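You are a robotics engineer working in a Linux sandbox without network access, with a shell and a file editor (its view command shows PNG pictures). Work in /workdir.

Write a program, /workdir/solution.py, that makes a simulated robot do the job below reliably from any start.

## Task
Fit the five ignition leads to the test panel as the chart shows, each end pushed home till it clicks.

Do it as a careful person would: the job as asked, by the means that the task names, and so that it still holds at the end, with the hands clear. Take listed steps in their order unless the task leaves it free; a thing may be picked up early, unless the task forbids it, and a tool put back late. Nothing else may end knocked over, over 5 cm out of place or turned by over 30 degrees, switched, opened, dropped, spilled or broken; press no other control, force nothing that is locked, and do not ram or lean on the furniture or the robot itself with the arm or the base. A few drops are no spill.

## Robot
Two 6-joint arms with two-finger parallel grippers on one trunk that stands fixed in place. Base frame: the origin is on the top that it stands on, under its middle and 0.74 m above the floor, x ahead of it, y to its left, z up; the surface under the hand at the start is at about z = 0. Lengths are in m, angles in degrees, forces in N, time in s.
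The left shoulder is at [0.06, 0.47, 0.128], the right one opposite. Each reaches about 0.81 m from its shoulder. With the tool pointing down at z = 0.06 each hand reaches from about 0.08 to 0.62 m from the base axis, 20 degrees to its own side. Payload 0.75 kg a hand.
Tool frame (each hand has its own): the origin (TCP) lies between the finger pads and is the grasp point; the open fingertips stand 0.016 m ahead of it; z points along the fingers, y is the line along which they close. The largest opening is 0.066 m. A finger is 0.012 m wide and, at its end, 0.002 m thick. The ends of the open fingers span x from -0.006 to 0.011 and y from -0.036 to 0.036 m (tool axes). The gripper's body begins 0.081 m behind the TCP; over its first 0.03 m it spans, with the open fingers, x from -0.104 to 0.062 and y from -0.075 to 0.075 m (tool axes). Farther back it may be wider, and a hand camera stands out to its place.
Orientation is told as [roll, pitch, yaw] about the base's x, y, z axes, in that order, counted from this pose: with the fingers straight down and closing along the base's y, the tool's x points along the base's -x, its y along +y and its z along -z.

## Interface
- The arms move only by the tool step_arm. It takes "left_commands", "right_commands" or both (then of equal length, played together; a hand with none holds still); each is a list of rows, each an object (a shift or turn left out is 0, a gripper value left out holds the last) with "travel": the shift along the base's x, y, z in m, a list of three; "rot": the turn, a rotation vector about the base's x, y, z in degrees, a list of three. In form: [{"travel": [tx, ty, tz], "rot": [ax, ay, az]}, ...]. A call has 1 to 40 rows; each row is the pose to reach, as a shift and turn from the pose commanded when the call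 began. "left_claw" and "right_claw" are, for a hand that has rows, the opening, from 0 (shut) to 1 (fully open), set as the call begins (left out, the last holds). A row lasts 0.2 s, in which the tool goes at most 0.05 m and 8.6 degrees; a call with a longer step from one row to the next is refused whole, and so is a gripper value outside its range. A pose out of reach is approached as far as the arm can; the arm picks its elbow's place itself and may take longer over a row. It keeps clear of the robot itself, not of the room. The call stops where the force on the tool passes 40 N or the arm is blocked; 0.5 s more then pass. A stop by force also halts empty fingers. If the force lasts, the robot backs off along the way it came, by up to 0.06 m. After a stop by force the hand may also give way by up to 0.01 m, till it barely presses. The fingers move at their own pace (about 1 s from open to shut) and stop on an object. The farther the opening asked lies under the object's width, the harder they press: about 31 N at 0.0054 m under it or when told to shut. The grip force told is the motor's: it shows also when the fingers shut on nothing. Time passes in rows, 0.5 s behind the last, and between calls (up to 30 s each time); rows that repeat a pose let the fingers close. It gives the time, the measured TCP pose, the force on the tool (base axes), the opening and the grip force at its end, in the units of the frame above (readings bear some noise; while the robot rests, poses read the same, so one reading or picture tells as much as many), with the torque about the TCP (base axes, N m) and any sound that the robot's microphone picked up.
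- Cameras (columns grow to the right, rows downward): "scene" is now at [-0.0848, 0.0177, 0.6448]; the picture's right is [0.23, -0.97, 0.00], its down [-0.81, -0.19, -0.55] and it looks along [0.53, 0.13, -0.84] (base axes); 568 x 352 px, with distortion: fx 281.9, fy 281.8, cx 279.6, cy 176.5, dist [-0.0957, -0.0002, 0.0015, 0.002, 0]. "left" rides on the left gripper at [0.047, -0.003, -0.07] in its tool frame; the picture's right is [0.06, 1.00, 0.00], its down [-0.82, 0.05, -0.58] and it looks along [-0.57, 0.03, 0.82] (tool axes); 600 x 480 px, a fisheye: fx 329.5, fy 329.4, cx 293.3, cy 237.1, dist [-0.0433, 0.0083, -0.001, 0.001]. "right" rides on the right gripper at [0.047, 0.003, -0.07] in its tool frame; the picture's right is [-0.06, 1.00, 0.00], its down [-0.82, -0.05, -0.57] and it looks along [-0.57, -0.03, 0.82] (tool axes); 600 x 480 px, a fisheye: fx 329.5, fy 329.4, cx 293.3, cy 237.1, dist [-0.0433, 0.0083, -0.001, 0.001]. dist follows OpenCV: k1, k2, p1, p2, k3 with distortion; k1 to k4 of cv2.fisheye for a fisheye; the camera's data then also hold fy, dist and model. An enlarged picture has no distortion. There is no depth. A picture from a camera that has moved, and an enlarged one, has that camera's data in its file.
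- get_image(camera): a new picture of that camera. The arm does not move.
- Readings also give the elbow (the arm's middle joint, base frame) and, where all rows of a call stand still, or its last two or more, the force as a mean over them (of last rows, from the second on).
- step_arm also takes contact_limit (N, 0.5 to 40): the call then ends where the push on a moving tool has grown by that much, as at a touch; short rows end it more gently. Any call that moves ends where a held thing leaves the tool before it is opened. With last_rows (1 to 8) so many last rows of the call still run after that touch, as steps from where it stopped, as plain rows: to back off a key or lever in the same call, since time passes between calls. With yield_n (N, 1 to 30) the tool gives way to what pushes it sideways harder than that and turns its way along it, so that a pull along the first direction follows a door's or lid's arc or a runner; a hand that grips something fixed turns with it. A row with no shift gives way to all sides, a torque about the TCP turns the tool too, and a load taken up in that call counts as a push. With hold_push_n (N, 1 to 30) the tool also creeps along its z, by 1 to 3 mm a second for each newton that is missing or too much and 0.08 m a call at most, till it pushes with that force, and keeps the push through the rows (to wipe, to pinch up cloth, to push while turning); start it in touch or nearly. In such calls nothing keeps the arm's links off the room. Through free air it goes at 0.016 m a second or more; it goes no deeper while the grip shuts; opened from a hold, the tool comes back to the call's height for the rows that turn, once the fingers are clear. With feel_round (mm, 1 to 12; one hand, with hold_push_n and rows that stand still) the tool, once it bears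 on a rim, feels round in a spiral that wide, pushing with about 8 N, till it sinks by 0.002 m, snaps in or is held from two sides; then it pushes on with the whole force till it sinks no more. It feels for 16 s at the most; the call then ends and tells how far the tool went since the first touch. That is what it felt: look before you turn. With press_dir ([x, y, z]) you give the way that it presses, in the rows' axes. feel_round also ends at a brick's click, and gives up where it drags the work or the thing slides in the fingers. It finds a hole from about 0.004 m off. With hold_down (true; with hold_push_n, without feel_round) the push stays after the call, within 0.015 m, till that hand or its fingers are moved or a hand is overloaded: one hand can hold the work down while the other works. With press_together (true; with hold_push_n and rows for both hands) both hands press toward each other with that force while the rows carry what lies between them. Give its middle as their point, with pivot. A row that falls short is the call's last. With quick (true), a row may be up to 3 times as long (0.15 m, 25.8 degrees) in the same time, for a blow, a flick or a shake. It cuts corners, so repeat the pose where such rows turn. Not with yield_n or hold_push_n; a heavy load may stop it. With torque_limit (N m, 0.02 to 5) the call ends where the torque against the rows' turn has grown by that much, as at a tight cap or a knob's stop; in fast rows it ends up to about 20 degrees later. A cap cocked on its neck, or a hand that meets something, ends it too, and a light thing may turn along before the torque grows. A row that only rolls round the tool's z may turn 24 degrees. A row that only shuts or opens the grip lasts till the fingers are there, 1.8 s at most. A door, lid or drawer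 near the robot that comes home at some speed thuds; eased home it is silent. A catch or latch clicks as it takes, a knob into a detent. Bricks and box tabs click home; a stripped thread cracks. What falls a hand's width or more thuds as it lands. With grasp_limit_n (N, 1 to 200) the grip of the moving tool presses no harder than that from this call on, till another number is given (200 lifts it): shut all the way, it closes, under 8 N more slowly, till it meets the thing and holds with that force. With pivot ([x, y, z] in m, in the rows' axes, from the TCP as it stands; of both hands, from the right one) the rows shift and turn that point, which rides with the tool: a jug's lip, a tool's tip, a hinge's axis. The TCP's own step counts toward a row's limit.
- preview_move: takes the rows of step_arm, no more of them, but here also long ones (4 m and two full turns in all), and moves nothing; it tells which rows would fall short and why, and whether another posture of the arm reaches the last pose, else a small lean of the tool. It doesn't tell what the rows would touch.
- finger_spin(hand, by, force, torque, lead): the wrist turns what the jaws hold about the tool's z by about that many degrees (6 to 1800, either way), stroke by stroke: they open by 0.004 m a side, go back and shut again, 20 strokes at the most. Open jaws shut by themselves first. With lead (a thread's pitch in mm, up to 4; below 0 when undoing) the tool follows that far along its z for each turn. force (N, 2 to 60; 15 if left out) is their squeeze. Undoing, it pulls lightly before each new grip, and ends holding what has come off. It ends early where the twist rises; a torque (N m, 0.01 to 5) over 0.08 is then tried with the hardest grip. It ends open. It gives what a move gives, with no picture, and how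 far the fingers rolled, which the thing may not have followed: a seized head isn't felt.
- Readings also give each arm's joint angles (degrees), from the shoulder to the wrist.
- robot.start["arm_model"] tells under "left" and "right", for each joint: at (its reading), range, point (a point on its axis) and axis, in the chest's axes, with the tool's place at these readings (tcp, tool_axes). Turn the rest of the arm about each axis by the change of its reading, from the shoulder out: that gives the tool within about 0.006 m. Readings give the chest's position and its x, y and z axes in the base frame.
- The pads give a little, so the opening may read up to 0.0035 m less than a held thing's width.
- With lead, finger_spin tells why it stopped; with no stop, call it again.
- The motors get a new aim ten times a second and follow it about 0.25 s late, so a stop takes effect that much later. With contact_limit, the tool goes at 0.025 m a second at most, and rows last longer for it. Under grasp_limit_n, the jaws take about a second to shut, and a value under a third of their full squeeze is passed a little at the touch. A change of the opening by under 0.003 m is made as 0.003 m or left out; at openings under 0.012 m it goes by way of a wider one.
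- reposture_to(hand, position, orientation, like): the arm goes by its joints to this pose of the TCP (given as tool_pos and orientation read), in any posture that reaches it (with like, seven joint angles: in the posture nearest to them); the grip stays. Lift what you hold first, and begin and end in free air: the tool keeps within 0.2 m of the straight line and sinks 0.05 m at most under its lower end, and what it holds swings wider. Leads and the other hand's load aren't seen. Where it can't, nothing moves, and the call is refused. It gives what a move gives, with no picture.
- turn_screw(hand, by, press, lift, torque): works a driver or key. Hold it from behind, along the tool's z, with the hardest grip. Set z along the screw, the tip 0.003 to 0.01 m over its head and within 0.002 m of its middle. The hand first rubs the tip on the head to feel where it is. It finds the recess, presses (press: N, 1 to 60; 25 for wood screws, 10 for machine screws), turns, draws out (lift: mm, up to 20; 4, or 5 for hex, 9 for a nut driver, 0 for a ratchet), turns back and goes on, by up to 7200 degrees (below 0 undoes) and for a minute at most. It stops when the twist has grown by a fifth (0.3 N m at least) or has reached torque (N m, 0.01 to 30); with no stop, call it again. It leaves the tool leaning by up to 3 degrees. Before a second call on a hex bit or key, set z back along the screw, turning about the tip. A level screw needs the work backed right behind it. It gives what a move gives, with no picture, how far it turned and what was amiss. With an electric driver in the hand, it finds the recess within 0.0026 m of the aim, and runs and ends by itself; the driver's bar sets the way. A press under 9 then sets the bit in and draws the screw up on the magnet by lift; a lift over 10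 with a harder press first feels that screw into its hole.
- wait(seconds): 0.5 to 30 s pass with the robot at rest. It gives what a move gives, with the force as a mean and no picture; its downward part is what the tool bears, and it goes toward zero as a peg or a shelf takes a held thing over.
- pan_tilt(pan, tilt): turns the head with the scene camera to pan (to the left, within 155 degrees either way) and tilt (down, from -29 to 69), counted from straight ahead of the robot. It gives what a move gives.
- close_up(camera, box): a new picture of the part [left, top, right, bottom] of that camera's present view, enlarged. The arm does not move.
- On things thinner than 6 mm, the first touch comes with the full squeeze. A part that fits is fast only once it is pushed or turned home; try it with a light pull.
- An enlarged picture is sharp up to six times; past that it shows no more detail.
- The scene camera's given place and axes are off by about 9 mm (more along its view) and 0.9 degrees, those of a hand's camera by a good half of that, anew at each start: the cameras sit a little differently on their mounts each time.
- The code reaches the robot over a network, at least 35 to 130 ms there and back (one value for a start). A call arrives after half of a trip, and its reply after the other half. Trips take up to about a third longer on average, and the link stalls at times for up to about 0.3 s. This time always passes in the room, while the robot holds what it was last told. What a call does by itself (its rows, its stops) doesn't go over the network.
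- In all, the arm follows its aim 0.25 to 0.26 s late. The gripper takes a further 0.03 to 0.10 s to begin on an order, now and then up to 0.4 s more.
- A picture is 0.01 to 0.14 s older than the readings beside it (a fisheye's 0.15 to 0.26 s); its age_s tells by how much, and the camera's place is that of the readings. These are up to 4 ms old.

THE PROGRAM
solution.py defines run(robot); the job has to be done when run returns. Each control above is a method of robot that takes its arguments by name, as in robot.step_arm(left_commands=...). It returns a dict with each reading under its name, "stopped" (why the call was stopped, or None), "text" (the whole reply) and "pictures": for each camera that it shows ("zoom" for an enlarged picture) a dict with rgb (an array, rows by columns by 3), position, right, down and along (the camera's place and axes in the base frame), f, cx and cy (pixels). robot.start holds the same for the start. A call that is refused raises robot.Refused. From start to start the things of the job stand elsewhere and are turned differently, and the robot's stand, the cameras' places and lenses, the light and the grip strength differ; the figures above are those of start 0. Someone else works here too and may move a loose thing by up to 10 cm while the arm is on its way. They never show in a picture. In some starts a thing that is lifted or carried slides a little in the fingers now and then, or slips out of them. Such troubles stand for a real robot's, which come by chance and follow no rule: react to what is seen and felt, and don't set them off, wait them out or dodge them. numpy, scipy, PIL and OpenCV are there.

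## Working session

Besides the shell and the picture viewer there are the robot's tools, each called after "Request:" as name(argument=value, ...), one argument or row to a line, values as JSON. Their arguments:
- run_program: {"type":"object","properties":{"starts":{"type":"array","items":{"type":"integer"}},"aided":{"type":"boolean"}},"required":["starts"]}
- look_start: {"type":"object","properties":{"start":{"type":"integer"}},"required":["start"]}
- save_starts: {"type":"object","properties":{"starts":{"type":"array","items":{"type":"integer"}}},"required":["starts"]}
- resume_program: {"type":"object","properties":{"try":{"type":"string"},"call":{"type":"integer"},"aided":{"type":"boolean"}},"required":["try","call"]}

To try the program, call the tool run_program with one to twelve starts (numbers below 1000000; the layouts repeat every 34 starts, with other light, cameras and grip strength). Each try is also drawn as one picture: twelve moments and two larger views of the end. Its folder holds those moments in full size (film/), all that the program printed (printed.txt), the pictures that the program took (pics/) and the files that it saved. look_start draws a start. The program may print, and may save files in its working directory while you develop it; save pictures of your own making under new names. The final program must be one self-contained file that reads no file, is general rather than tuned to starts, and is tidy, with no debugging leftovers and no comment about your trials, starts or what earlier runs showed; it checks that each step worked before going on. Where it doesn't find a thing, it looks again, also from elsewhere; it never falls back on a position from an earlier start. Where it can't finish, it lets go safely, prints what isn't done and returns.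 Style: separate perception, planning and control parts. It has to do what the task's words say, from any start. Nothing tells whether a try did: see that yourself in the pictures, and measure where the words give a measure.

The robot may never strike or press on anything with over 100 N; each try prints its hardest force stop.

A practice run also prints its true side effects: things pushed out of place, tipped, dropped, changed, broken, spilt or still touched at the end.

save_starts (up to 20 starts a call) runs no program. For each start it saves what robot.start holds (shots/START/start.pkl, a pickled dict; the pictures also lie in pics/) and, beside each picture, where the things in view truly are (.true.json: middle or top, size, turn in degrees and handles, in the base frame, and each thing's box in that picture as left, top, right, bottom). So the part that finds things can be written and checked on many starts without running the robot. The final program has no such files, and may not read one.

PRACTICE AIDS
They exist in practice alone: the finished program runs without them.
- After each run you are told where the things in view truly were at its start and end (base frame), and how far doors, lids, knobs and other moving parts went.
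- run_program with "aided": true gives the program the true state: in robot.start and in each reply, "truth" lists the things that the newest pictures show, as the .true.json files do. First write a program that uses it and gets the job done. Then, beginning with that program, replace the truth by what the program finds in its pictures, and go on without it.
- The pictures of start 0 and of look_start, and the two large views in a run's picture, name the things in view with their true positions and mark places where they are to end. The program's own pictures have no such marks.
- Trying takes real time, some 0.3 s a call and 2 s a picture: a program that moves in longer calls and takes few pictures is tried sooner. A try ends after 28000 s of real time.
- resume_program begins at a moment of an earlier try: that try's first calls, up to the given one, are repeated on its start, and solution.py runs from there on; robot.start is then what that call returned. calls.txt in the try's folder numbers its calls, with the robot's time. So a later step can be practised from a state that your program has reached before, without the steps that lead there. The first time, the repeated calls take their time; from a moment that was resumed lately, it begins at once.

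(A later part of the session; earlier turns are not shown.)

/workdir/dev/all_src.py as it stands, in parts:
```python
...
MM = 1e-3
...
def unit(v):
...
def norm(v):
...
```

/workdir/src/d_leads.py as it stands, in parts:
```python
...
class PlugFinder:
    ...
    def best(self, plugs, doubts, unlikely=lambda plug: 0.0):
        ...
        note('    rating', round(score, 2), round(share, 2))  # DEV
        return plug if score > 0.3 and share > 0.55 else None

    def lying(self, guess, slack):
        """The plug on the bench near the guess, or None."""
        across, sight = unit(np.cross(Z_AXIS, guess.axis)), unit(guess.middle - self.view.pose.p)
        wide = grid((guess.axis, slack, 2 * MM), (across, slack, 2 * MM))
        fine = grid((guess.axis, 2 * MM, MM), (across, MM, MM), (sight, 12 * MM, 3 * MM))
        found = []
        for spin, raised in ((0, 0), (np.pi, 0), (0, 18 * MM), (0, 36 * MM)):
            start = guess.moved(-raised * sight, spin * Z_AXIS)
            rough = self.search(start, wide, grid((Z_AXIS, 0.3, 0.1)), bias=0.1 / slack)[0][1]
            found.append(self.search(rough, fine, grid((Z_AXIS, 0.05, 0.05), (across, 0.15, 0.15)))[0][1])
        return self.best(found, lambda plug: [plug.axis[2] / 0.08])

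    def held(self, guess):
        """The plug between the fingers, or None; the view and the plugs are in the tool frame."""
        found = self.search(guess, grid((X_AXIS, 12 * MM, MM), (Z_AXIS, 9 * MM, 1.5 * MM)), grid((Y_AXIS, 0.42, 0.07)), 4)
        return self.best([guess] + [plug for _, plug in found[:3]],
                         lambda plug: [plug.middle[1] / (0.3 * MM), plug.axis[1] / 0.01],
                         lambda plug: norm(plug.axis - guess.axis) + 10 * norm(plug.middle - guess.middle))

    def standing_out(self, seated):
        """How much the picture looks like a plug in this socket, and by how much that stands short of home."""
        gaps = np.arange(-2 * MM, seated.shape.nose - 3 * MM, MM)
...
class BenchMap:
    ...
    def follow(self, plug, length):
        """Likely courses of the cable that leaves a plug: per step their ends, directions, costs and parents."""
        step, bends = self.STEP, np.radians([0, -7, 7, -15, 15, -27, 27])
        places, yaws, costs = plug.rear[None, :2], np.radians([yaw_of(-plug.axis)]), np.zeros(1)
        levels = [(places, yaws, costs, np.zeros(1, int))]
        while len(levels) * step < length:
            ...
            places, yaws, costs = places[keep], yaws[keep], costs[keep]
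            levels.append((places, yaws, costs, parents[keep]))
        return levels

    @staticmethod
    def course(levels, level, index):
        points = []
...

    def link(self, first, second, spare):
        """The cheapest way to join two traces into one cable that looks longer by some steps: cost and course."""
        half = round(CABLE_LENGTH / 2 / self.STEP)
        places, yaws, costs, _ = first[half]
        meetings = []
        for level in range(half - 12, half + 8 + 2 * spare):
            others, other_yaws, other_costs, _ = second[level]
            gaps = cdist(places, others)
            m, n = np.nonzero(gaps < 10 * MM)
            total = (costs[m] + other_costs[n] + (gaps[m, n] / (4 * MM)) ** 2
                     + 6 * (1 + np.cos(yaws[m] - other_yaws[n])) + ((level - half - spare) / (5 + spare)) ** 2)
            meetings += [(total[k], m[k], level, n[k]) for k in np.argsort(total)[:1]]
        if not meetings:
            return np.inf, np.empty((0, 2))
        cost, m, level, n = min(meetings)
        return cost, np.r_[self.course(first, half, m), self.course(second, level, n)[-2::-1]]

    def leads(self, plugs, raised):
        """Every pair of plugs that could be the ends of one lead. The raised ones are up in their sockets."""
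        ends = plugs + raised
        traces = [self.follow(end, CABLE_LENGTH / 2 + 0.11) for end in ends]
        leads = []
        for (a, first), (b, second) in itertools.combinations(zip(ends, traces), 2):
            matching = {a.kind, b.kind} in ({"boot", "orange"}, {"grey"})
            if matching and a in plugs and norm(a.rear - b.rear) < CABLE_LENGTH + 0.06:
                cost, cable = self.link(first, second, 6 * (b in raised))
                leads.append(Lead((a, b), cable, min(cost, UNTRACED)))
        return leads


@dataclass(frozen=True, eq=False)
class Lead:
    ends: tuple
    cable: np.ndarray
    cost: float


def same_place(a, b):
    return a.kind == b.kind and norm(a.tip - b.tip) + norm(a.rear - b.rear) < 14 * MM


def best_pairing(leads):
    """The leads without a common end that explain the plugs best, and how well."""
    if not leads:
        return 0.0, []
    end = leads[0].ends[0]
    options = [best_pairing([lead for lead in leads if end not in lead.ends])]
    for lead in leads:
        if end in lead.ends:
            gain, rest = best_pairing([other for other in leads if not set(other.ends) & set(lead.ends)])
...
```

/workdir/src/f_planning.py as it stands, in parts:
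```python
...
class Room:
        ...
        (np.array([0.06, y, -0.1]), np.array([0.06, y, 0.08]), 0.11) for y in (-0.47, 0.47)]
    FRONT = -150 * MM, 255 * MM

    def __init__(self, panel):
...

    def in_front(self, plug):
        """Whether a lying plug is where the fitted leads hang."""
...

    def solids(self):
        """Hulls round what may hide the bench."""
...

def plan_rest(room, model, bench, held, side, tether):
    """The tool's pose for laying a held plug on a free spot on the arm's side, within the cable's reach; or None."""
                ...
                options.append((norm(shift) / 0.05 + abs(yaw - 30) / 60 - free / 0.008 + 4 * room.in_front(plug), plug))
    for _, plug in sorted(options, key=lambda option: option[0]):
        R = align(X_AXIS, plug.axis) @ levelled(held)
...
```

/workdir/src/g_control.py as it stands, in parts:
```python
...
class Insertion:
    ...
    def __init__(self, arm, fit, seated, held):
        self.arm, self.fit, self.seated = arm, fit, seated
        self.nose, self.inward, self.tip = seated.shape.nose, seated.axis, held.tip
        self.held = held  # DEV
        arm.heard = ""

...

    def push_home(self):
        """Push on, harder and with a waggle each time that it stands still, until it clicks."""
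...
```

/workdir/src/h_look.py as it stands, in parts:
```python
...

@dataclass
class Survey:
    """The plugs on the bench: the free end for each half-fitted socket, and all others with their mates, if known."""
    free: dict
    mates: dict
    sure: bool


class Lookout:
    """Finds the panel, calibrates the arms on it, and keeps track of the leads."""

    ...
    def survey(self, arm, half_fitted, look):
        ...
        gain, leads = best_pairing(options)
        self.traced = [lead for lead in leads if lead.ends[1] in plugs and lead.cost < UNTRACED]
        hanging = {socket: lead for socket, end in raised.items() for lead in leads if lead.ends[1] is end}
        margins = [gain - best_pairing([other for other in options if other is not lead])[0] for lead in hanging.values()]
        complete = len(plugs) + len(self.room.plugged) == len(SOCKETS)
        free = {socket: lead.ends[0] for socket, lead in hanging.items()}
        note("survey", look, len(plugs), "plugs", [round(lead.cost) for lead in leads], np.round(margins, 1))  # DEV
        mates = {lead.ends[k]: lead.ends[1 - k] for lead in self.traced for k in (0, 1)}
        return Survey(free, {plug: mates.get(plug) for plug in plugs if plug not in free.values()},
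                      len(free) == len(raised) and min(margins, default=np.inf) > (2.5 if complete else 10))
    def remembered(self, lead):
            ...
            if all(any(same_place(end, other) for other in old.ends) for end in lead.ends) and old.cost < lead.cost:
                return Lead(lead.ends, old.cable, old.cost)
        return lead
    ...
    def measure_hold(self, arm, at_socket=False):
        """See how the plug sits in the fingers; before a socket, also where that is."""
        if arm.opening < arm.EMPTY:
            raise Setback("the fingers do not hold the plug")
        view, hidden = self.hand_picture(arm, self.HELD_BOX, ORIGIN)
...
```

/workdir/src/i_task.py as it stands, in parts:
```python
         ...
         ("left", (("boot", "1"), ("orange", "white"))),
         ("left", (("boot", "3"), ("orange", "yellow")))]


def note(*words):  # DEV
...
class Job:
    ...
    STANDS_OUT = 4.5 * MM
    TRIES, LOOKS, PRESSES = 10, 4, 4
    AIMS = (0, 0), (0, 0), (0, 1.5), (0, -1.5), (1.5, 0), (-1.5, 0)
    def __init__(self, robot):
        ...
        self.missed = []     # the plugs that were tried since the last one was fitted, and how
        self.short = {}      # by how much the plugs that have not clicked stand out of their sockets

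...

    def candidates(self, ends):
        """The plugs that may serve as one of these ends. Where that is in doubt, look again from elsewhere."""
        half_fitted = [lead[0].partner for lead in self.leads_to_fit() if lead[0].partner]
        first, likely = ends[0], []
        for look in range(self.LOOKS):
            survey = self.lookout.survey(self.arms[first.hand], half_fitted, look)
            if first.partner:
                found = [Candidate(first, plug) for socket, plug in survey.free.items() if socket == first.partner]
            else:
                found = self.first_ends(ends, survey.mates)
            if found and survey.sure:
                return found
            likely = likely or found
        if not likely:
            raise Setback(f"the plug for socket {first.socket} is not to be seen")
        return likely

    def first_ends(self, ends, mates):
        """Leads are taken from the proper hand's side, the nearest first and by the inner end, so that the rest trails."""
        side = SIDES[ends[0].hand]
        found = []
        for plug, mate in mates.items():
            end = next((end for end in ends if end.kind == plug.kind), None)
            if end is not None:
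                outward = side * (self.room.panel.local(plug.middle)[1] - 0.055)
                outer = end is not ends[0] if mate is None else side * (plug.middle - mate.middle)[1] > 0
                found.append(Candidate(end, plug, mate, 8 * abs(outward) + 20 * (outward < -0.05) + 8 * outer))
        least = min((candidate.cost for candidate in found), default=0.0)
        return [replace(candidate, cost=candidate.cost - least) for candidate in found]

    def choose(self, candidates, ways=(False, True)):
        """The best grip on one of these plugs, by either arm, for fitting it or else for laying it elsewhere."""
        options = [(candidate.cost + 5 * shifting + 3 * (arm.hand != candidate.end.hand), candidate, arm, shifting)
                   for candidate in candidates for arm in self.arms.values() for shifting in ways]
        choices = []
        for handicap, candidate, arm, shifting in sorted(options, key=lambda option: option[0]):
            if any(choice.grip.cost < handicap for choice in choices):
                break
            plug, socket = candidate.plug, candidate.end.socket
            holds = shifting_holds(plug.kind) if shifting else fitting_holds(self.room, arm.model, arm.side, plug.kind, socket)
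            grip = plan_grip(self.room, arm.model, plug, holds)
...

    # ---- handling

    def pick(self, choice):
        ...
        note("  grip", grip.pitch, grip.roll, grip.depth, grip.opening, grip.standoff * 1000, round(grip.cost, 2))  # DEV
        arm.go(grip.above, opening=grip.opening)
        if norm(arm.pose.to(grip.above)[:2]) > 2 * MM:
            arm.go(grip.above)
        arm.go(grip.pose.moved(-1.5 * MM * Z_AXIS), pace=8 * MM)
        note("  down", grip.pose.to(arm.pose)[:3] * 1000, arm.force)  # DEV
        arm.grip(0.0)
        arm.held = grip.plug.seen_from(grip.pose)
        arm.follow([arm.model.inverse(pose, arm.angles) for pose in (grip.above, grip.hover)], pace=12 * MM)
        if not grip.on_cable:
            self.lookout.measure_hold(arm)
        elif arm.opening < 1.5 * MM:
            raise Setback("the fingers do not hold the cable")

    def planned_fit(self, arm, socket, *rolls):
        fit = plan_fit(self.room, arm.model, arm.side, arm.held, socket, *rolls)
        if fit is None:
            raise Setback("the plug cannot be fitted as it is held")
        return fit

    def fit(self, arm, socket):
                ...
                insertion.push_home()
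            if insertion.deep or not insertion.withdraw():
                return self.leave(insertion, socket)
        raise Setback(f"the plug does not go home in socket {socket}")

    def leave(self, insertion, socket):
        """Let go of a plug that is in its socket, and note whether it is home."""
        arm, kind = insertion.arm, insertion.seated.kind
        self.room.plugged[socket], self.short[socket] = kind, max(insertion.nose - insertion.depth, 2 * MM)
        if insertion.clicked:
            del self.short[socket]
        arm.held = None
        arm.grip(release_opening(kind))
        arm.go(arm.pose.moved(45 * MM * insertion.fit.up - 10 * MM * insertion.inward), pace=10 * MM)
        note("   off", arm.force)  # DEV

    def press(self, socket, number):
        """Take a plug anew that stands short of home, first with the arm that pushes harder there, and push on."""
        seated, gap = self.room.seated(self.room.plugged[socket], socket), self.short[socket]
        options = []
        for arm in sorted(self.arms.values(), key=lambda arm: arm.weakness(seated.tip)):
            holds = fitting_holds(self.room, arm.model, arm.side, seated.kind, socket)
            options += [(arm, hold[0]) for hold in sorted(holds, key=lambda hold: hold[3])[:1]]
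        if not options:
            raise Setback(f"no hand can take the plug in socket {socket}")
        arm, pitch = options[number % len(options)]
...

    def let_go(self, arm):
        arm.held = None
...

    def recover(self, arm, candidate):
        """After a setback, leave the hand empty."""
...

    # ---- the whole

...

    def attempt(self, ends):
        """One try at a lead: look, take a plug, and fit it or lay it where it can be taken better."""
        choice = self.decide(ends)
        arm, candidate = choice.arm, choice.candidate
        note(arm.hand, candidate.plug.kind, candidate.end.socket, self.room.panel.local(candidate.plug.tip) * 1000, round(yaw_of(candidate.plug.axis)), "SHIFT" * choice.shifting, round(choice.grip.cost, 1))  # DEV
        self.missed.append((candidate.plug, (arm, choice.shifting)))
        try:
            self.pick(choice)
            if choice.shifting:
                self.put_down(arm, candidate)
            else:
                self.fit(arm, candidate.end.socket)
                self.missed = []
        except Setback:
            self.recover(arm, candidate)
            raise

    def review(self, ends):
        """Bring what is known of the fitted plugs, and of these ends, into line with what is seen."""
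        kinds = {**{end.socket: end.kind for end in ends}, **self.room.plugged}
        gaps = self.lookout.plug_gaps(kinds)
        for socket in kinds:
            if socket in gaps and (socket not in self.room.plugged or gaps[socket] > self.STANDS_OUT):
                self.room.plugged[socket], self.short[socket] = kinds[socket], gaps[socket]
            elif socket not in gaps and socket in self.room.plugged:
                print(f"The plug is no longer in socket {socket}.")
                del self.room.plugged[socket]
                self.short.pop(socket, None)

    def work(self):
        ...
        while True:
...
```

```bash
cd /workdir && cp -r src dev/src026 && grep -h "down \[" runs/026_start*/notes.txt runs/023_start*/notes.txt | python -c "
import sys,re,numpy as np
a=np.array([[float(x) for x in re.findall(r'-?\d+\.?\d*',l.split('down')[1])] for l in sys.stdin])
n=np.linalg.norm(a[:,:3],axis=1); print(len(a),np.percentile(n,[50,90,95]).round(1)); print(a[n>3])"
grep -h " held 0" runs/026_start*/notes.txt runs/023_start*/notes.txt | awk '{print $3}' | sort -n | uniq -c | tr '\n' ';'
python - <<'EOF'
import sys; sys.path.insert(0,'dev')
from ed import *
p='src/d_leads.py'
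sub(p,"return plug if score > 0.3 and share > 0.55 else None","return plug if score > 0.15 and share > 0.6 else None")
cut(p,"    def lying(self, guess, slack):","    def held(self, guess):",'''    def lying(self, guess, slack):
        """The plug near the guess, on the bench or on top of something, or None."""
        across, sight = unit(np.cross(Z_AXIS, guess.axis)), unit(guess.middle - self.view.pose.p)
        wide = grid((guess.axis, slack, 2 * MM), (across, slack, 2 * MM))

        def start(spin, raised):
            rough = guess.moved(-raised * sight, spin * Z_AXIS)
            rough = self.search(rough, wide, grid((Z_AXIS, 0.3, 0.1)), bias=0.1 / slack)[0][1]
            sideways = np.cross(Z_AXIS, rough.axis)
            fine = grid((rough.axis, 2 * MM, MM), (sideways, MM, MM), (sight, 12 * MM, 3 * MM))
            return self.search(rough, fine, grid((Z_AXIS, 0.05, 0.05), (sideways, 0.15, 0.15)))[0][1]

        likely = [(0, 0), (np.pi, 0), (0, 18 * MM), (0, 36 * MM)]
        turned = [(spin, 0) for spin in np.radians([36, -36, 72, -72, 108, -108, 144, -144])]
        for starts in (likely, turned):
            plug = self.best([start(*pair) for pair in starts], lambda plug: [plug.axis[2] / 0.08])
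            if plug is not None:
                return plug
        return None

''')
sub(p,'per step their ends, directions, costs and parents."""','per step their ends, directions and costs."""')
sub(p,"levels = [(places, yaws, costs, np.zeros(1, int))]","levels = [(places, yaws, costs)]")
sub(p,"levels.append((places, yaws, costs, parents[keep]))","levels.append((places, yaws, costs))")
cut(p,"    @staticmethod\n    def course(","def same_place",'''    def link(self, first, second, spare):
        """The cheapest way to join two traces into one cable that looks longer by some steps: cost and bend."""
        half = round(CABLE_LENGTH / 2 / self.STEP)
        places, yaws, costs = first[half]
        meetings = [(np.inf, 0.0)]
        for level in range(half - 12, half + 8 + 2 * spare):
            others, other_yaws, other_costs = second[level]
            gaps = cdist(places, others)
            m, n = np.nonzero(gaps < 10 * MM)
            kink = (other_yaws[n] - yaws[m]) % (2 * np.pi) - np.pi
            total = (costs[m] + other_costs[n] + (gaps[m, n] / (4 * MM)) ** 2
                     + 6 * (1 - np.cos(kink)) + ((level - half - spare) / (5 + spare)) ** 2)
            bend = yaws[m] - first[0][1] + kink - other_yaws[n] + second[0][1]
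            meetings += [(total[k], bend[k]) for k in np.argsort(total)[:1]]
        return min(meetings)

    def leads(self, plugs, raised):
        """Every pair of plugs that could be the ends of one lead. The raised ones are up in their sockets."""
        ends = plugs + raised
        traces = [self.follow(end, CABLE_LENGTH / 2 + 0.11) for end in ends]
        leads = []
        for (a, first), (b, second) in itertools.combinations(zip(ends, traces), 2):
            matching = {a.kind, b.kind} in ({"boot", "orange"}, {"grey"})
            if matching and a in plugs and norm(a.rear - b.rear) < CABLE_LENGTH + 0.06:
                plain_bend = np.pi * np.sign(np.cross(b.middle - a.middle, a.axis)[2])
                leads.append(Lead((a, b), *min(self.link(first, second, 6 * (b in raised)), (UNTRACED, plain_bend))))
        return leads


@dataclass(frozen=True, eq=False)
class Lead:
    """Two plugs, what speaks against a cable between them, and how far that turns to the left on its way."""
    ends: tuple
    cost: float
    bend: float


''')
p='src/h_look.py'
sub(p,'''"""The plugs on the bench: the free end for each half-fitted socket, and all others with their mates, if known."""''',
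'''"""The plugs on the bench: the free end for each half-fitted socket, and all others with mate and bend, if known."""''')
sub(p,"        self.traced = [lead for lead in leads if lead.ends[1] in plugs and lead.cost < UNTRACED]\n",
"        self.traced = [lead for lead in leads\n                       if lead.ends[1] in plugs and (lead.cost < UNTRACED or lead.ends[1].kind == \"grey\")]\n")
sub(p,"        mates = {lead.ends[k]: lead.ends[1 - k] for lead in self.traced for k in (0, 1)}\n        return Survey(free, {plug: mates.get(plug) for",
"        mates = {lead.ends[k]: (lead.ends[1 - k], (-1) ** k * lead.bend) for lead in self.traced for k in (0, 1)}\n        return Survey(free, {plug: mates.get(plug, (None, 0.0)) for")
sub(p,"                return Lead(lead.ends, old.cable, old.cost)","                return Lead(lead.ends, old.cost, old.bend * (1 if same_place(lead.ends[0], old.ends[0]) else -1))")
sub(p,"""        if arm.opening < arm.EMPTY:
            raise Setback("the fingers do not hold the plug")""","""        if arm.opening < 2 * arm.held.shape.radius - 4 * MM:
            raise Setback("the fingers do not hold the plug by its body")""")
sub(p,"[round(lead.cost) for lead in leads]","[(round(lead.cost), round(lead.bend)) for lead in leads]")

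p='src/f_planning.py'
sub(p,"    FRONT = -150 * MM, 255 * MM\n","    MIDDLE, HALF_FRONT = 55 * MM, 200 * MM\n")
cut(p,"    def in_front(self, plug):","    def solids(self):",'''    def outward(self, point, side):
        """How far a point is from the middle of the panel, toward one side."""
        return side * (self.panel.local(point)[1] - self.MIDDLE)

    def in_front(self, plug):
        """Whether a lying plug is where the leads will hang."""
        return abs(self.outward(plug.middle, 1)) < self.HALF_FRONT

    def under_leads(self, plug, but=None):
        """Whether the leads that are fitted by now hang in the way of a hand that takes this lying plug."""
        x, y, _ = self.panel.local(plug.middle)
        span = [SOCKETS[socket][1] for socket in self.plugged if socket != but]
        return bool(span) and x > -0.2 and min(span) - 35 * MM < y < max(span) + 35 * MM

''')
cut(p,"def plan_rest(","    for _, plug in sorted(options",'''@dataclass(frozen=True, eq=False)
class Rest:
    """Where a plug had best be laid: how far out from the panel's middle, and near which point of its cable."""
    outward: float = 0.26
    tether: np.ndarray = None


def plan_rest(room, model, bench, held, side, rest):
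    """The tool's pose for laying a held plug on a free spot on the arm's side, or None."""
    home = room.panel.apply([-0.08, room.MIDDLE + side * np.clip(rest.outward, 0.26, 0.46), held.shape.radius])
    options = []
    for shift in grid((X_AXIS, 0.15, 0.025), (Y_AXIS, 0.2, 0.025)):
        for yaw in (0, 25, 50):
            plug = Plug(held.kind, home + shift, heading(side * yaw))
            along = np.linspace(plug.tip, plug.rear, 5)
            if room.outward(plug.tip, side) < 0.49 and (rest.tether is None or norm(plug.rear - rest.tether) < 0.2):
                free = min(bench.at("room", along).min(), 20 * MM) * (1 - bench.at("unseen", along).max())
                options.append((norm(shift) / 0.05 + abs(yaw - 30) / 60 - free / 0.008 + 4 * room.in_front(plug), plug))
''')

p='src/g_control.py'
cut(p,"    def push_home(self):",None,'''    def shove(self, way, pushes, done):
        """Push (way 1) or pull (way -1) until done, harder and with a waggle each time that the plug stands still."""
        pushes = list(pushes)
        while pushes and not done():
            before, (ahead, aside, up) = self.depth, pushes[0]
            lead = np.clip(self.nose + MM - before, MM, 3 * MM) if way > 0 else -4 * MM
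            force = way * (ahead * self.inward - aside * self.arm.side * Y_AXIS) + up * Z_AXIS
            self.arm.push(self.pose_at(before + lead), self.tip, force)
            note("   push" if way > 0 else "   pull", ahead, *self.where())  # DEV
            if way * (self.depth - before) < 2 * MM:
                del pushes[0]
        self.arm.relax()

    def push_home(self):
        self.shove(1, self.PUSHES, lambda: self.clicked or not self.in_line or self.depth > self.nose + 8 * MM)

    def withdraw(self):
        """Draw the plug out; False if it is fast in the socket."""
        self.arm.relax()
        self.shove(-1, [(0, 0, 0), (3, 0, 0), (6, 0, 0)] + self.PUSHES, lambda: self.depth < 0)
        return self.depth < self.INSIDE or not self.in_line


''')

p='src/i_task.py'
sub(p,'''         ("left", (("boot", "3"), ("orange", "yellow")))]
''','''         ("left", (("boot", "3"), ("orange", "yellow")))]
PLUG_FOR = {socket: kind for _, ends in CHART for kind, socket in ends}
''')
cut(p,"@dataclass\nclass Candidate:","@dataclass\nclass Choice:",'''@dataclass
class Candidate:
    """A lying plug that may serve as an end, and what speaks against fitting it and against laying it elsewhere."""
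    end: End
    plug: Plug
    costs: np.ndarray
    rest: Rest


''')
sub(p,"        self.short = {}      #","        self.restarts = dict.fromkeys(SOCKETS, 0)\n        self.short = {}      #")
cut(p,"    def candidates(self, ends):","    # ---- handling",'''    def candidates(self, ends):
        """The plugs that may serve as one of these ends. Where that is in doubt, look again from elsewhere."""
        half_fitted = [lead[0].partner for lead in self.leads_to_fit() if lead[0].partner]
        first, likely = ends[0], []
        for look in range(self.LOOKS):
            survey = self.lookout.survey(self.arms[first.hand], half_fitted, look)
            if first.partner:
                found = [self.second_end(first, plug) for socket, plug in survey.free.items() if socket == first.partner]
            else:
                found = [self.first_end(ends, plug, *survey.mates[plug]) for plug in survey.mates
                         if plug.kind in (end.kind for end in ends)]
            if found and survey.sure:
                return found
            likely = likely or found
        return likely

    def first_end(self, ends, plug, mate, bend):
        """Leads are taken from the proper hand's side, those in front of the panel and the nearer ones first.

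        A lead is begun at the end that leaves the other trailing outward, clear of the fitted leads.
        If it lies badly for that, it is towed outward by the trailing end.
        """
        room, side = self.room, SIDES[ends[0].hand]
        end = next(end for end in ends if end.kind == plug.kind)
        both, outward = [plug] if mate is None else [plug, mate], room.outward(plug.middle, side)
        cost = 8 * abs(outward) + 20 * (outward < -0.05) + 6 * (not any(map(room.in_front, both)))
        covered = any(map(room.under_leads, both))
        trailing = plug.kind == ends[1].kind if mate is None else side * bend > 0
        if trailing:
            return Candidate(end, plug, cost + np.array([14, 4]), Rest(outward + (0.25 if covered or not mate else 0.13)))
        socket = room.outward(room.seated(end.kind, end.socket).tip, side)
        cramped = covered or mate is not None and room.outward(mate.middle, side) < socket + 30 * MM
        return Candidate(end, plug, cost + np.array([8, 9] if cramped else [0, 6]), Rest(tether=mate and mate.rear))

    def second_end(self, end, plug):
        tether = self.room.seated(PLUG_FOR[end.partner], end.partner).rear
        return Candidate(end, plug, np.array([0, 5]) + 9 * self.room.under_leads(plug, but=end.partner), Rest(tether=tether))

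    def choose(self, candidates):
        """The best grip on one of these plugs, by either arm, for fitting it or else for laying it elsewhere; or None."""
        options = [(candidate.costs[shifting] + shifting * len(self.missed) + 3 * (arm.hand != candidate.end.hand),
                    candidate, arm, shifting)
                   for candidate in candidates for arm in self.arms.values() for shifting in (0, 1)]
        choices = []
        for handicap, candidate, arm, shifting in sorted(options, key=lambda option: option[0]):
            if any(choice.grip.cost < handicap for choice in choices):
                break
            plug, socket = candidate.plug, candidate.end.socket
            holds = shifting_holds(plug.kind) if shifting else fitting_holds(self.room, arm.model, arm.side, plug.kind, socket)
            grip = plan_grip(self.room, arm.model, plug, holds)
            if grip is not None:
                grip = place_fingers(grip, self.lookout.bench.clutter)
                misses = sum(same_place(plug, other) * (1 + (way == (arm, shifting))) for other, way in self.missed)
                choices.append(Choice(candidate, arm, replace(grip, cost=grip.cost + handicap + 2 * misses), holds, shifting))
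        return min(choices, key=lambda choice: choice.grip.cost, default=None)

''')
cut(p,"        arm.go(grip.above, opening=grip.opening)\n","    def planned_fit",'''        arm.go(grip.above, opening=grip.opening)
        if norm(arm.pose.to(grip.above)[:2]) > 2 * MM:
            arm.go(grip.above)
        arm.go(grip.pose.moved(-1.5 * MM * Z_AXIS), pace=8 * MM)
        if norm(arm.pose.to(grip.pose)[:3]) > 4 * MM:
            note("  first down", grip.pose.to(arm.pose)[:3] * 1000, arm.force)  # DEV
            arm.go(grip.pose.moved(-1.5 * MM * Z_AXIS), pace=8 * MM)
        note("  down", grip.pose.to(arm.pose)[:3] * 1000, arm.force)  # DEV
        arm.grip(0.0)
        arm.held = grip.plug.seen_from(arm.pose)
        arm.go(grip.above, pace=8 * MM)
        arm.go(grip.hover, pace=10 * MM)
        if not choice.shifting:
            self.lookout.measure_hold(arm)
        elif arm.opening < 1.5 * MM:
            raise Setback("the fingers hold nothing")

''')
cut(p,"    def press(self, socket, number):","    def let_go(self, arm):",'''    def retakes(self, socket, arms):
        """For each of these arms that can take the plug in this socket, the work on it."""
        seated = self.room.seated(PLUG_FOR[socket], socket)
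        insertions = []
        for arm in arms:
            holds = fitting_holds(self.room, arm.model, arm.side, seated.kind, socket)
            if holds:
                held = usual_hold(seated.kind, min(holds, key=lambda hold: hold[3])[0])
                insertions.append(Insertion(arm, plan_fit(self.room, arm.model, arm.side, held, socket), seated, held))
        if not insertions:
            raise Setback(f"no hand can take the plug in socket {socket}")
        return insertions

    def retake(self, insertion, gap):
        """Grip a plug that stands out of its socket by this much."""
        arm, fit = insertion.arm, insertion.fit
        arm.travel(self.room, fit.drawn(gap + 10 * MM, 45 * MM), self.CRUISE, release_opening(insertion.held.kind) + MM)
        for up in (20 * MM, 0, 0):
            arm.go(fit.drawn(gap, up), pace=6 * MM)
        note("   at", *insertion.where())  # DEV
        arm.grip(0.0)

    def press(self, socket, number):
        """Take a plug anew that stands short of home, first with the arm that pushes harder there, and push on."""
        mouth = self.room.panel.apply(SOCKETS[socket])
        insertions = self.retakes(socket, sorted(self.arms.values(), key=lambda arm: arm.weakness(mouth)))
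        insertion = insertions[number % len(insertions)]
        note(insertion.arm.hand, "PRESS", socket, insertion.fit.roll, self.short[socket])  # DEV
        try:
            self.retake(insertion, self.short[socket])
            insertion.push_home()
            self.note_fitted(insertion, socket)
        finally:
            self.leave(insertion)

    def restart(self, end):
        """Pull out the fitted end of a lead whose other end is out of reach, and tow the lead into the open."""
        self.restarts[end.partner] += 1
        insertion, = self.retakes(end.partner, [self.arms[end.hand]])
        arm = insertion.arm
        note(arm.hand, "UNPLUG", end.partner, insertion.fit.roll)  # DEV
        try:
            self.retake(insertion, self.short.get(end.partner, 0.0))
            if not insertion.withdraw():
                raise Setback(f"the plug does not come out of socket {end.partner}")
        except Setback:
            self.leave(insertion)
            raise
        self.note_empty(end.partner)
        arm.held, self.missed = insertion.held, []
        self.lay_aside(arm, Rest(outward=np.inf))

    def put_down(self, arm, rest):
        """Let go of the held plug just over a free spot."""
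        pose = plan_rest(self.room, arm.model, self.lookout.bench, arm.held, arm.side, rest)
        if pose is not None:
            arm.travel(self.room, pose.moved(40 * MM * Z_AXIS), min(arm.pose.p[2] + 0.06, self.CRUISE), pace=30 * MM)
            arm.go(pose.moved(14 * MM * Z_AXIS), pace=8 * MM)

''')
cut(p,"    def recover(self, arm, candidate):","    # ---- the whole",'''    def lay_aside(self, arm, rest):
        """Leave the hand empty, whatever it holds."""
        try:
            arm.relax()
            if arm.held is not None and arm.opening > 1.5 * MM:
                self.put_down(arm, rest)
        except Setback as setback:
            print(f"Letting go where the hand is: {setback}")
        self.let_go(arm)

''')
cut(p,"            if insertion.deep or not insertion.withdraw():","    def retakes(",'''            if insertion.deep or not insertion.withdraw():
                self.note_fitted(insertion, socket)
                return self.leave(insertion)
        raise Setback(f"the plug does not go home in socket {socket}")

    def note_fitted(self, insertion, socket):
        self.room.plugged[socket], self.short[socket] = PLUG_FOR[socket], max(insertion.nose - insertion.depth, 2 * MM)
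        if insertion.clicked:
            del self.short[socket]

    def note_empty(self, socket):
        del self.room.plugged[socket]
        self.short.pop(socket, None)

    def leave(self, insertion):
        """Let go of a plug that is in its socket."""
        arm = insertion.arm
        arm.relax()
        arm.held = None
        arm.grip(release_opening(insertion.held.kind))
        arm.go(arm.pose.moved(45 * MM * insertion.fit.up - 10 * MM * insertion.inward), pace=10 * MM)
        note("   off", arm.force)  # DEV

''')
cut(p,"    def attempt(self, ends):","    def work(self):",'''    def attempt(self, ends):
        """One try at a lead: look, take a plug, and fit it or lay it where it can be taken better."""
        choice, first = self.choose(self.candidates(ends)), ends[0]
        if first.partner and self.restarts[first.partner] < self.RESTARTS and (choice is None or choice.grip.cost > 8.5):
            return self.restart(first)
        if choice is None:
            raise Setback("no plug for it is seen that can be gripped")
        arm, candidate = choice.arm, choice.candidate
        note(arm.hand, candidate.plug.kind, candidate.end.socket, self.room.panel.local(candidate.plug.tip) * 1000, round(yaw_of(candidate.plug.axis)), "SHIFT" * choice.shifting, round(choice.grip.cost, 1))  # DEV
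        self.missed.append((candidate.plug, (arm, choice.shifting)))
        try:
            self.pick(choice)
            if not choice.shifting:
                self.fit(arm, candidate.end.socket)
                self.missed = []
        finally:
            if self.missed:
                self.lay_aside(arm, candidate.rest)

    def review(self, ends):
        """Bring what is known of the fitted plugs, and of these ends, into line with what is seen."""
        sockets = {*self.room.plugged, *(end.socket for end in ends)}
        gaps = self.lookout.plug_gaps({socket: kind for socket, kind in PLUG_FOR.items() if socket in sockets})
        for socket, gap in gaps.items():
            if socket not in self.room.plugged or gap > self.STANDS_OUT:
                self.room.plugged[socket], self.short[socket] = PLUG_FOR[socket], gap
        for socket in [socket for socket in self.room.plugged if socket not in gaps]:
            print(f"The plug is no longer in socket {socket}.")
            self.note_empty(socket)

''')
sub(p,"TRIES, LOOKS, PRESSES = 10, 4, 4","TRIES, LOOKS, PRESSES, RESTARTS = 12, 4, 4, 2")
p='src/g_control.py'
sub(p,"""        self.held = held  # DEV
""","")
sub(p,"self.arm, self.fit, self.seated = arm, fit, seated","self.arm, self.fit, self.seated, self.held = arm, fit, seated, held")
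EOF
dev/build.sh logproxy
```

```text
95 [1.2 2.  2.6]
[[ 1.9  5.2  5.4  0.4  2.2 12.8]
 [ 8.1  0.1  8.1 -1.3  2.8  9.5]
 [ 0.9 -0.4  3.4 -5.8  1.6 18.1]
 [-0.8  0.6  3.1  0.2  1.3  2.5]
 [-0.1  0.4  3.2 -0.9 -1.4  6.1]]
      1 0.0099;      1 0.01;      4 0.0125;     10 0.0126;     16 0.0127;     26 0.0128;     12 0.0129;      3 0.0131;      5 0.0133;     11 0.0134;     11 0.0136;     11 0.0137;      4 0.0144;     11 0.0146;      3 0.0148;      2 0.0149;      2 0.0152;      6 0.0153;     26 0.0155;     13 0.0156;2147 solution.py
```

```bash
cd /workdir && python - <<'EOF'
import sys; sys.path.insert(0,'dev')
from ed import *
sub('src/i_task.py',"arm.held = grip.plug.seen_from(arm.pose)","arm.held = grip.plug.seen_from(grip.pose)")
sub('src/g_control.py',"""        return self.depth < self.INSIDE or not self.in_line
""","""        if self.depth > self.INSIDE and self.in_line:
            return False
        self.arm.go(self.pose_at(-22 * MM), pace=8 * MM)
        return True
""")
EOF
cat > dev/jump.py <<'EOF'


_prepare=Job.prepare
def _prep(self):
    """replay the logged calibration, then go on live from the resumed moment with a given set of fitted plugs"""
    run,call,plugged=JUMP
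    R=_P._r; _prepare(self); R.i=R.stop
    for arm in self.arms.values():
        arm.take([r for n,k,r in R.log[:call+1] if n=='step_arm'][-1]); arm.aim=arm.angles; arm.slack=np.zeros(6)
    for s in plugged.split(): self.room.plugged[s]=PLUG_FOR[s]
Job.prepare=_prep
EOF
cat > dev/jump.sh <<'EOF'
#!/bin/bash
# jump.sh RUN CALL "plugged"
cd /workdir; echo "RESUME=('$1',$2); JUMP=('$1',$2,'$3')" > dev/_j.py; dev/build.sh logproxy resume jump _j
EOF
chmod +x dev/jump.sh; dev/jump.sh 026_start25 300 "2 blue green 4 coil middle 1 white yellow"; sed -n 298,302p runs/026_start25/calls.txt | cut -c1-100
```

```text
2189 solution.py
298 558.5 s step_arm
299 565.0 s step_arm
300 565.1 s close_up
301 565.3 s close_up
302 565.4 s close_up
```

Request:
resume_program(
  try="026_start25",
  call=300,
  aided=true,
)

```text
start 25: the program ran to its end; ended at 777 s after 122 calls; force stops 0; side effects: none; picture: runs/027_start25/film.png
truly, at the start (base frame, m): orange plug lead middle [0.459, 0.369, 0.01]; orange tower plug middle [0.581, 0.346, 0.008], turned -126.0 degrees; spark plug boot middle [0.557, 0.312, 0.009], turned -126.0 degrees; orange plug lead middle [0.372, 0.348, 0.003]; orange tower plug middle [0.453, 0.439, 0.008], turned -51.0 degrees; spark plug boot middle [0.48, 0.406, 0.009], turned -52.0 degrees; orange plug lead middle [0.303, 0.492, 0.003]; orange tower plug middle [0.421, 0.528, 0.008], turned -83.0 degrees; spark plug boot middle [0.426, 0.486, 0.009], turned -83.0 degrees; orange plug lead middle [0.353, -0.288, 0.003]; orange tower plug middle [0.472, -0.257, 0.008], turned -85.0 degrees; spark plug boot middle [0.475, -0.299, 0.009], turned -85.0 degrees; grey coil lead middle [0.296, -0.017, 0.003]; grey tower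 plug middle [0.417, -0.012, 0.008], turned -98.0 degrees; grey tower plug middle [0.411, -0.054, 0.008], turned -98.0 degrees; short shaft middle [0.37, -0.617, 0.046], turned -90.0 degrees
truly, at the end (base frame, m): orange plug lead middle [0.318, 0.072, 0.075]; orange tower plug middle [0.424, 0.014, 0.107], turned -91.0 degrees; spark plug boot middle [0.428, 0.151, 0.062], turned -90.0 degrees; orange plug lead middle [0.323, 0.117, 0.036]; orange tower plug middle [0.423, 0.036, 0.049], turned -92.0 degrees; spark plug boot middle [0.428, 0.193, 0.062], turned -89.0 degrees; orange plug lead middle [0.33, 0.143, 0.052]; orange tower plug middle [0.424, 0.054, 0.088], turned -92.0 degrees; spark plug boot middle [0.427, 0.235, 0.062], turned -89.0 degrees; orange plug lead middle [0.318, 0.069, 0.039]; orange tower plug middle [0.424, -0.004, 0.067], turned -92.0 degrees; spark plug boot middle [0.426, 0.109, 0.062], turned -90.0 degrees; grey coil lead middle [0.313, -0.016, 0.059]; grey tower plug middle [0.424, -0.063, 0.07], turned -91.0 degrees; grey tower plug middle [0.424, 0.025, 0.078], turned -89.0 degrees; ball bearing middle [0.245, -0.585, 0.007], turned -90.0 degrees
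All five leads are fitted.
real 335 s, in calls 311 s, cpu 19 s
```

```bash
cd /workdir && sed -n '/survey/,$p' runs/027_start25/notes.txt | grep -vE "gap|rating|held|sighted|wiggle| set | push | off " | cut -c1-130; python - <<'EOF'
import sys,glob; sys.path.insert(0,'/workdir/dev')
from lib import *
fs=sorted(glob.glob('runs/027_start25/pics/*'))
ims=[cv2.imread(f) for f in fs if f.endswith('png')]
ims=[(i,im) for i,im in enumerate(ims) if im.shape[0]<400 and im.shape[1]>560]
print([ (i,im.shape) for i,im in ims])
EOF
```

```text
[31] survey 0 0 plugs [] []
[35] survey 1 0 plugs [] []
[40] survey 2 0 plugs [] []
[45] survey 3 0 plugs [] []
[45] left UNPLUG yellow 0
[49]    at [14.6  0.4  0.1] [ 0.  -0.1] [-5.1  7.3 -1.2] 
[52]    pull 0 [14.7  0.2  0.3] [-0.5 -0.1] [  8.1 -10.7   2.3] 
[53]    pull 3 [14.6  0.3  0.3] [-0.5 -0.1] [ 12.6 -11.2   2. ] 
[54]    pull 6 [14.3  0.4  0.3] [-0.5 -0.4] [12.3 -5.9  0. ] 
[55]    pull 10 [ 6.   0.2 -0.8] [0.7 0.3] [12.  -3.4  2.5] 
[56]    pull 10 [-37.6 -25.9  -9.4] [ 1.8 -3.8] [ 5.2 -8.4  0.5] pop
[68] survey 0 2 plugs [(2, 2)] []
[68] left orange yellow [-45.  368.8   7.5] 18 SHIFT 6.4
[70]   lying [-7.7 -3.3  1.5] -2 [351.8 387.4   9. ]
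[70]   grip 20 0 0.031 0.025 [11.6  3.2  0.4] 0.0
[72]   down [ 0.  -0.6 -0. ] [-7.5  1.6 12.3]
[84] survey 0 2 plugs [(2, 1)] []
[84] left orange yellow [-68.4 515.5   7.5] 18 SHIFT 8.7
[86]   lying [-8.2 -4.3  0.6] -3 [328.  532.6   8.1]
[86]   grip 20 0 0.031 0.025 [11.6  3.2  0.2] 0.06
[88]   down [ 0.5  0.4 -0.5] [-6.9 -2.  15. ]
[100] survey 0 2 plugs [(2, 1)] []
[100] left boot 3 [-167.7  170.1    8.5] -86  9.2
[102]   lying [-1.8 -2.7  1.1] -1 [258.2 236.3   9.6]
[102]   grip 26 0 0.044 0.027 [  0.6 -12.    0.1] 0.02
[104]   down [0.2 0.1 1.1] [-5.1 11.8 25.1]
[111]   no sighting None
[111]   fit 3 0 0.0 0 0
[128] survey 0 1 plugs [(2, 2)] [28.5]
[128] left orange yellow [-173.3  341.5    7.5] 62  0.0
[130]   lying [-4.1 -5.1  1.9] 0 [240.2 342.6   9.4]
[130]   grip 26 0 0.031 0.025 [ 5.6 10.6  0.2] 0.0
[132]   down [ 1.  -1.1  0.4] [-1.9 -0.5 13.9]
[139]   no sighting None
[139]   fit yellow 0 0.0 0 0
[(0, (351, 568, 3)), (1, (351, 568, 3)), (2, (351, 568, 3)), (3, (351, 568, 3)), (4, (351, 568, 3)), (6, (351, 568, 3)), (7, (351, 568, 3)), (9, (351, 568, 3)), (10, (351, 568, 3)), (12, (351, 568, 3)), (13, (351, 568, 3)), (14, (351, 568, 3)), (16, (351, 568, 3)), (17, (351, 568, 3)), (18, (351, 568, 3)), (20, (351, 568, 3)), (21, (351, 568, 3)), (22, (351, 568, 3)), (26, (351, 568, 3)), (27, (351, 568, 3)), (28, (351, 568, 3)), (32, (351, 568, 3))]
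```

```bash
cd /workdir && python - <<'EOF'
import sys,glob; sys.path.insert(0,'/workdir/dev')
from lib import *
fs=sorted(f for f in glob.glob('runs/027_start25/pics/*') if f.endswith('png'))
montage([cv2.imread(fs[i]) for i in (13,17,21,27,32)],3,'view/m1.png',0.9,[13,17,21,27,32])
EOF
```

```text
(no output)
```

View /workdir/view/m1.png

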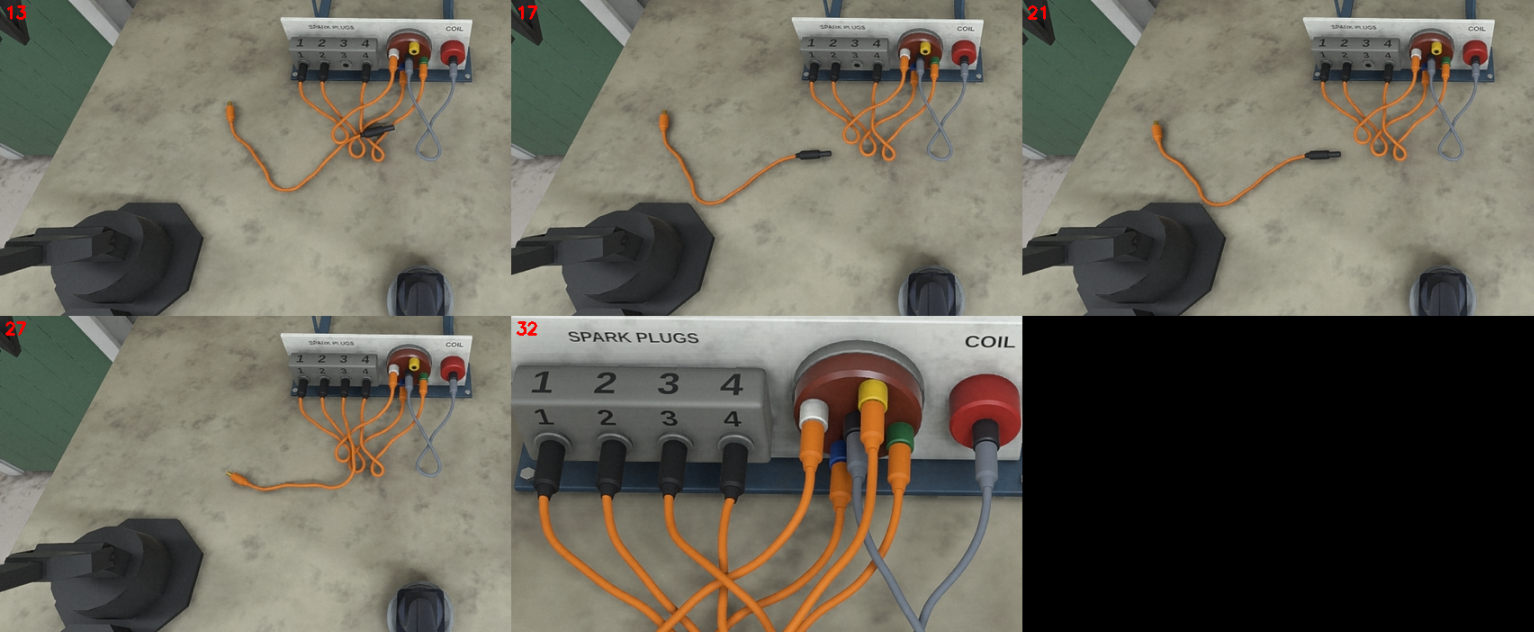

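```bash
cd /workdir && sed -i 's/return bool(span) and x > -0.2 and/return bool(span) and x > -165 * MM and/' src/f_planning.py && dev/build.sh logproxy && df -h /workdir | tail -1 && du -sh runs
```

```text
2150 solution.py
/dev/vda        252G  2.9G   79G   4% /
1.3G	runs
```

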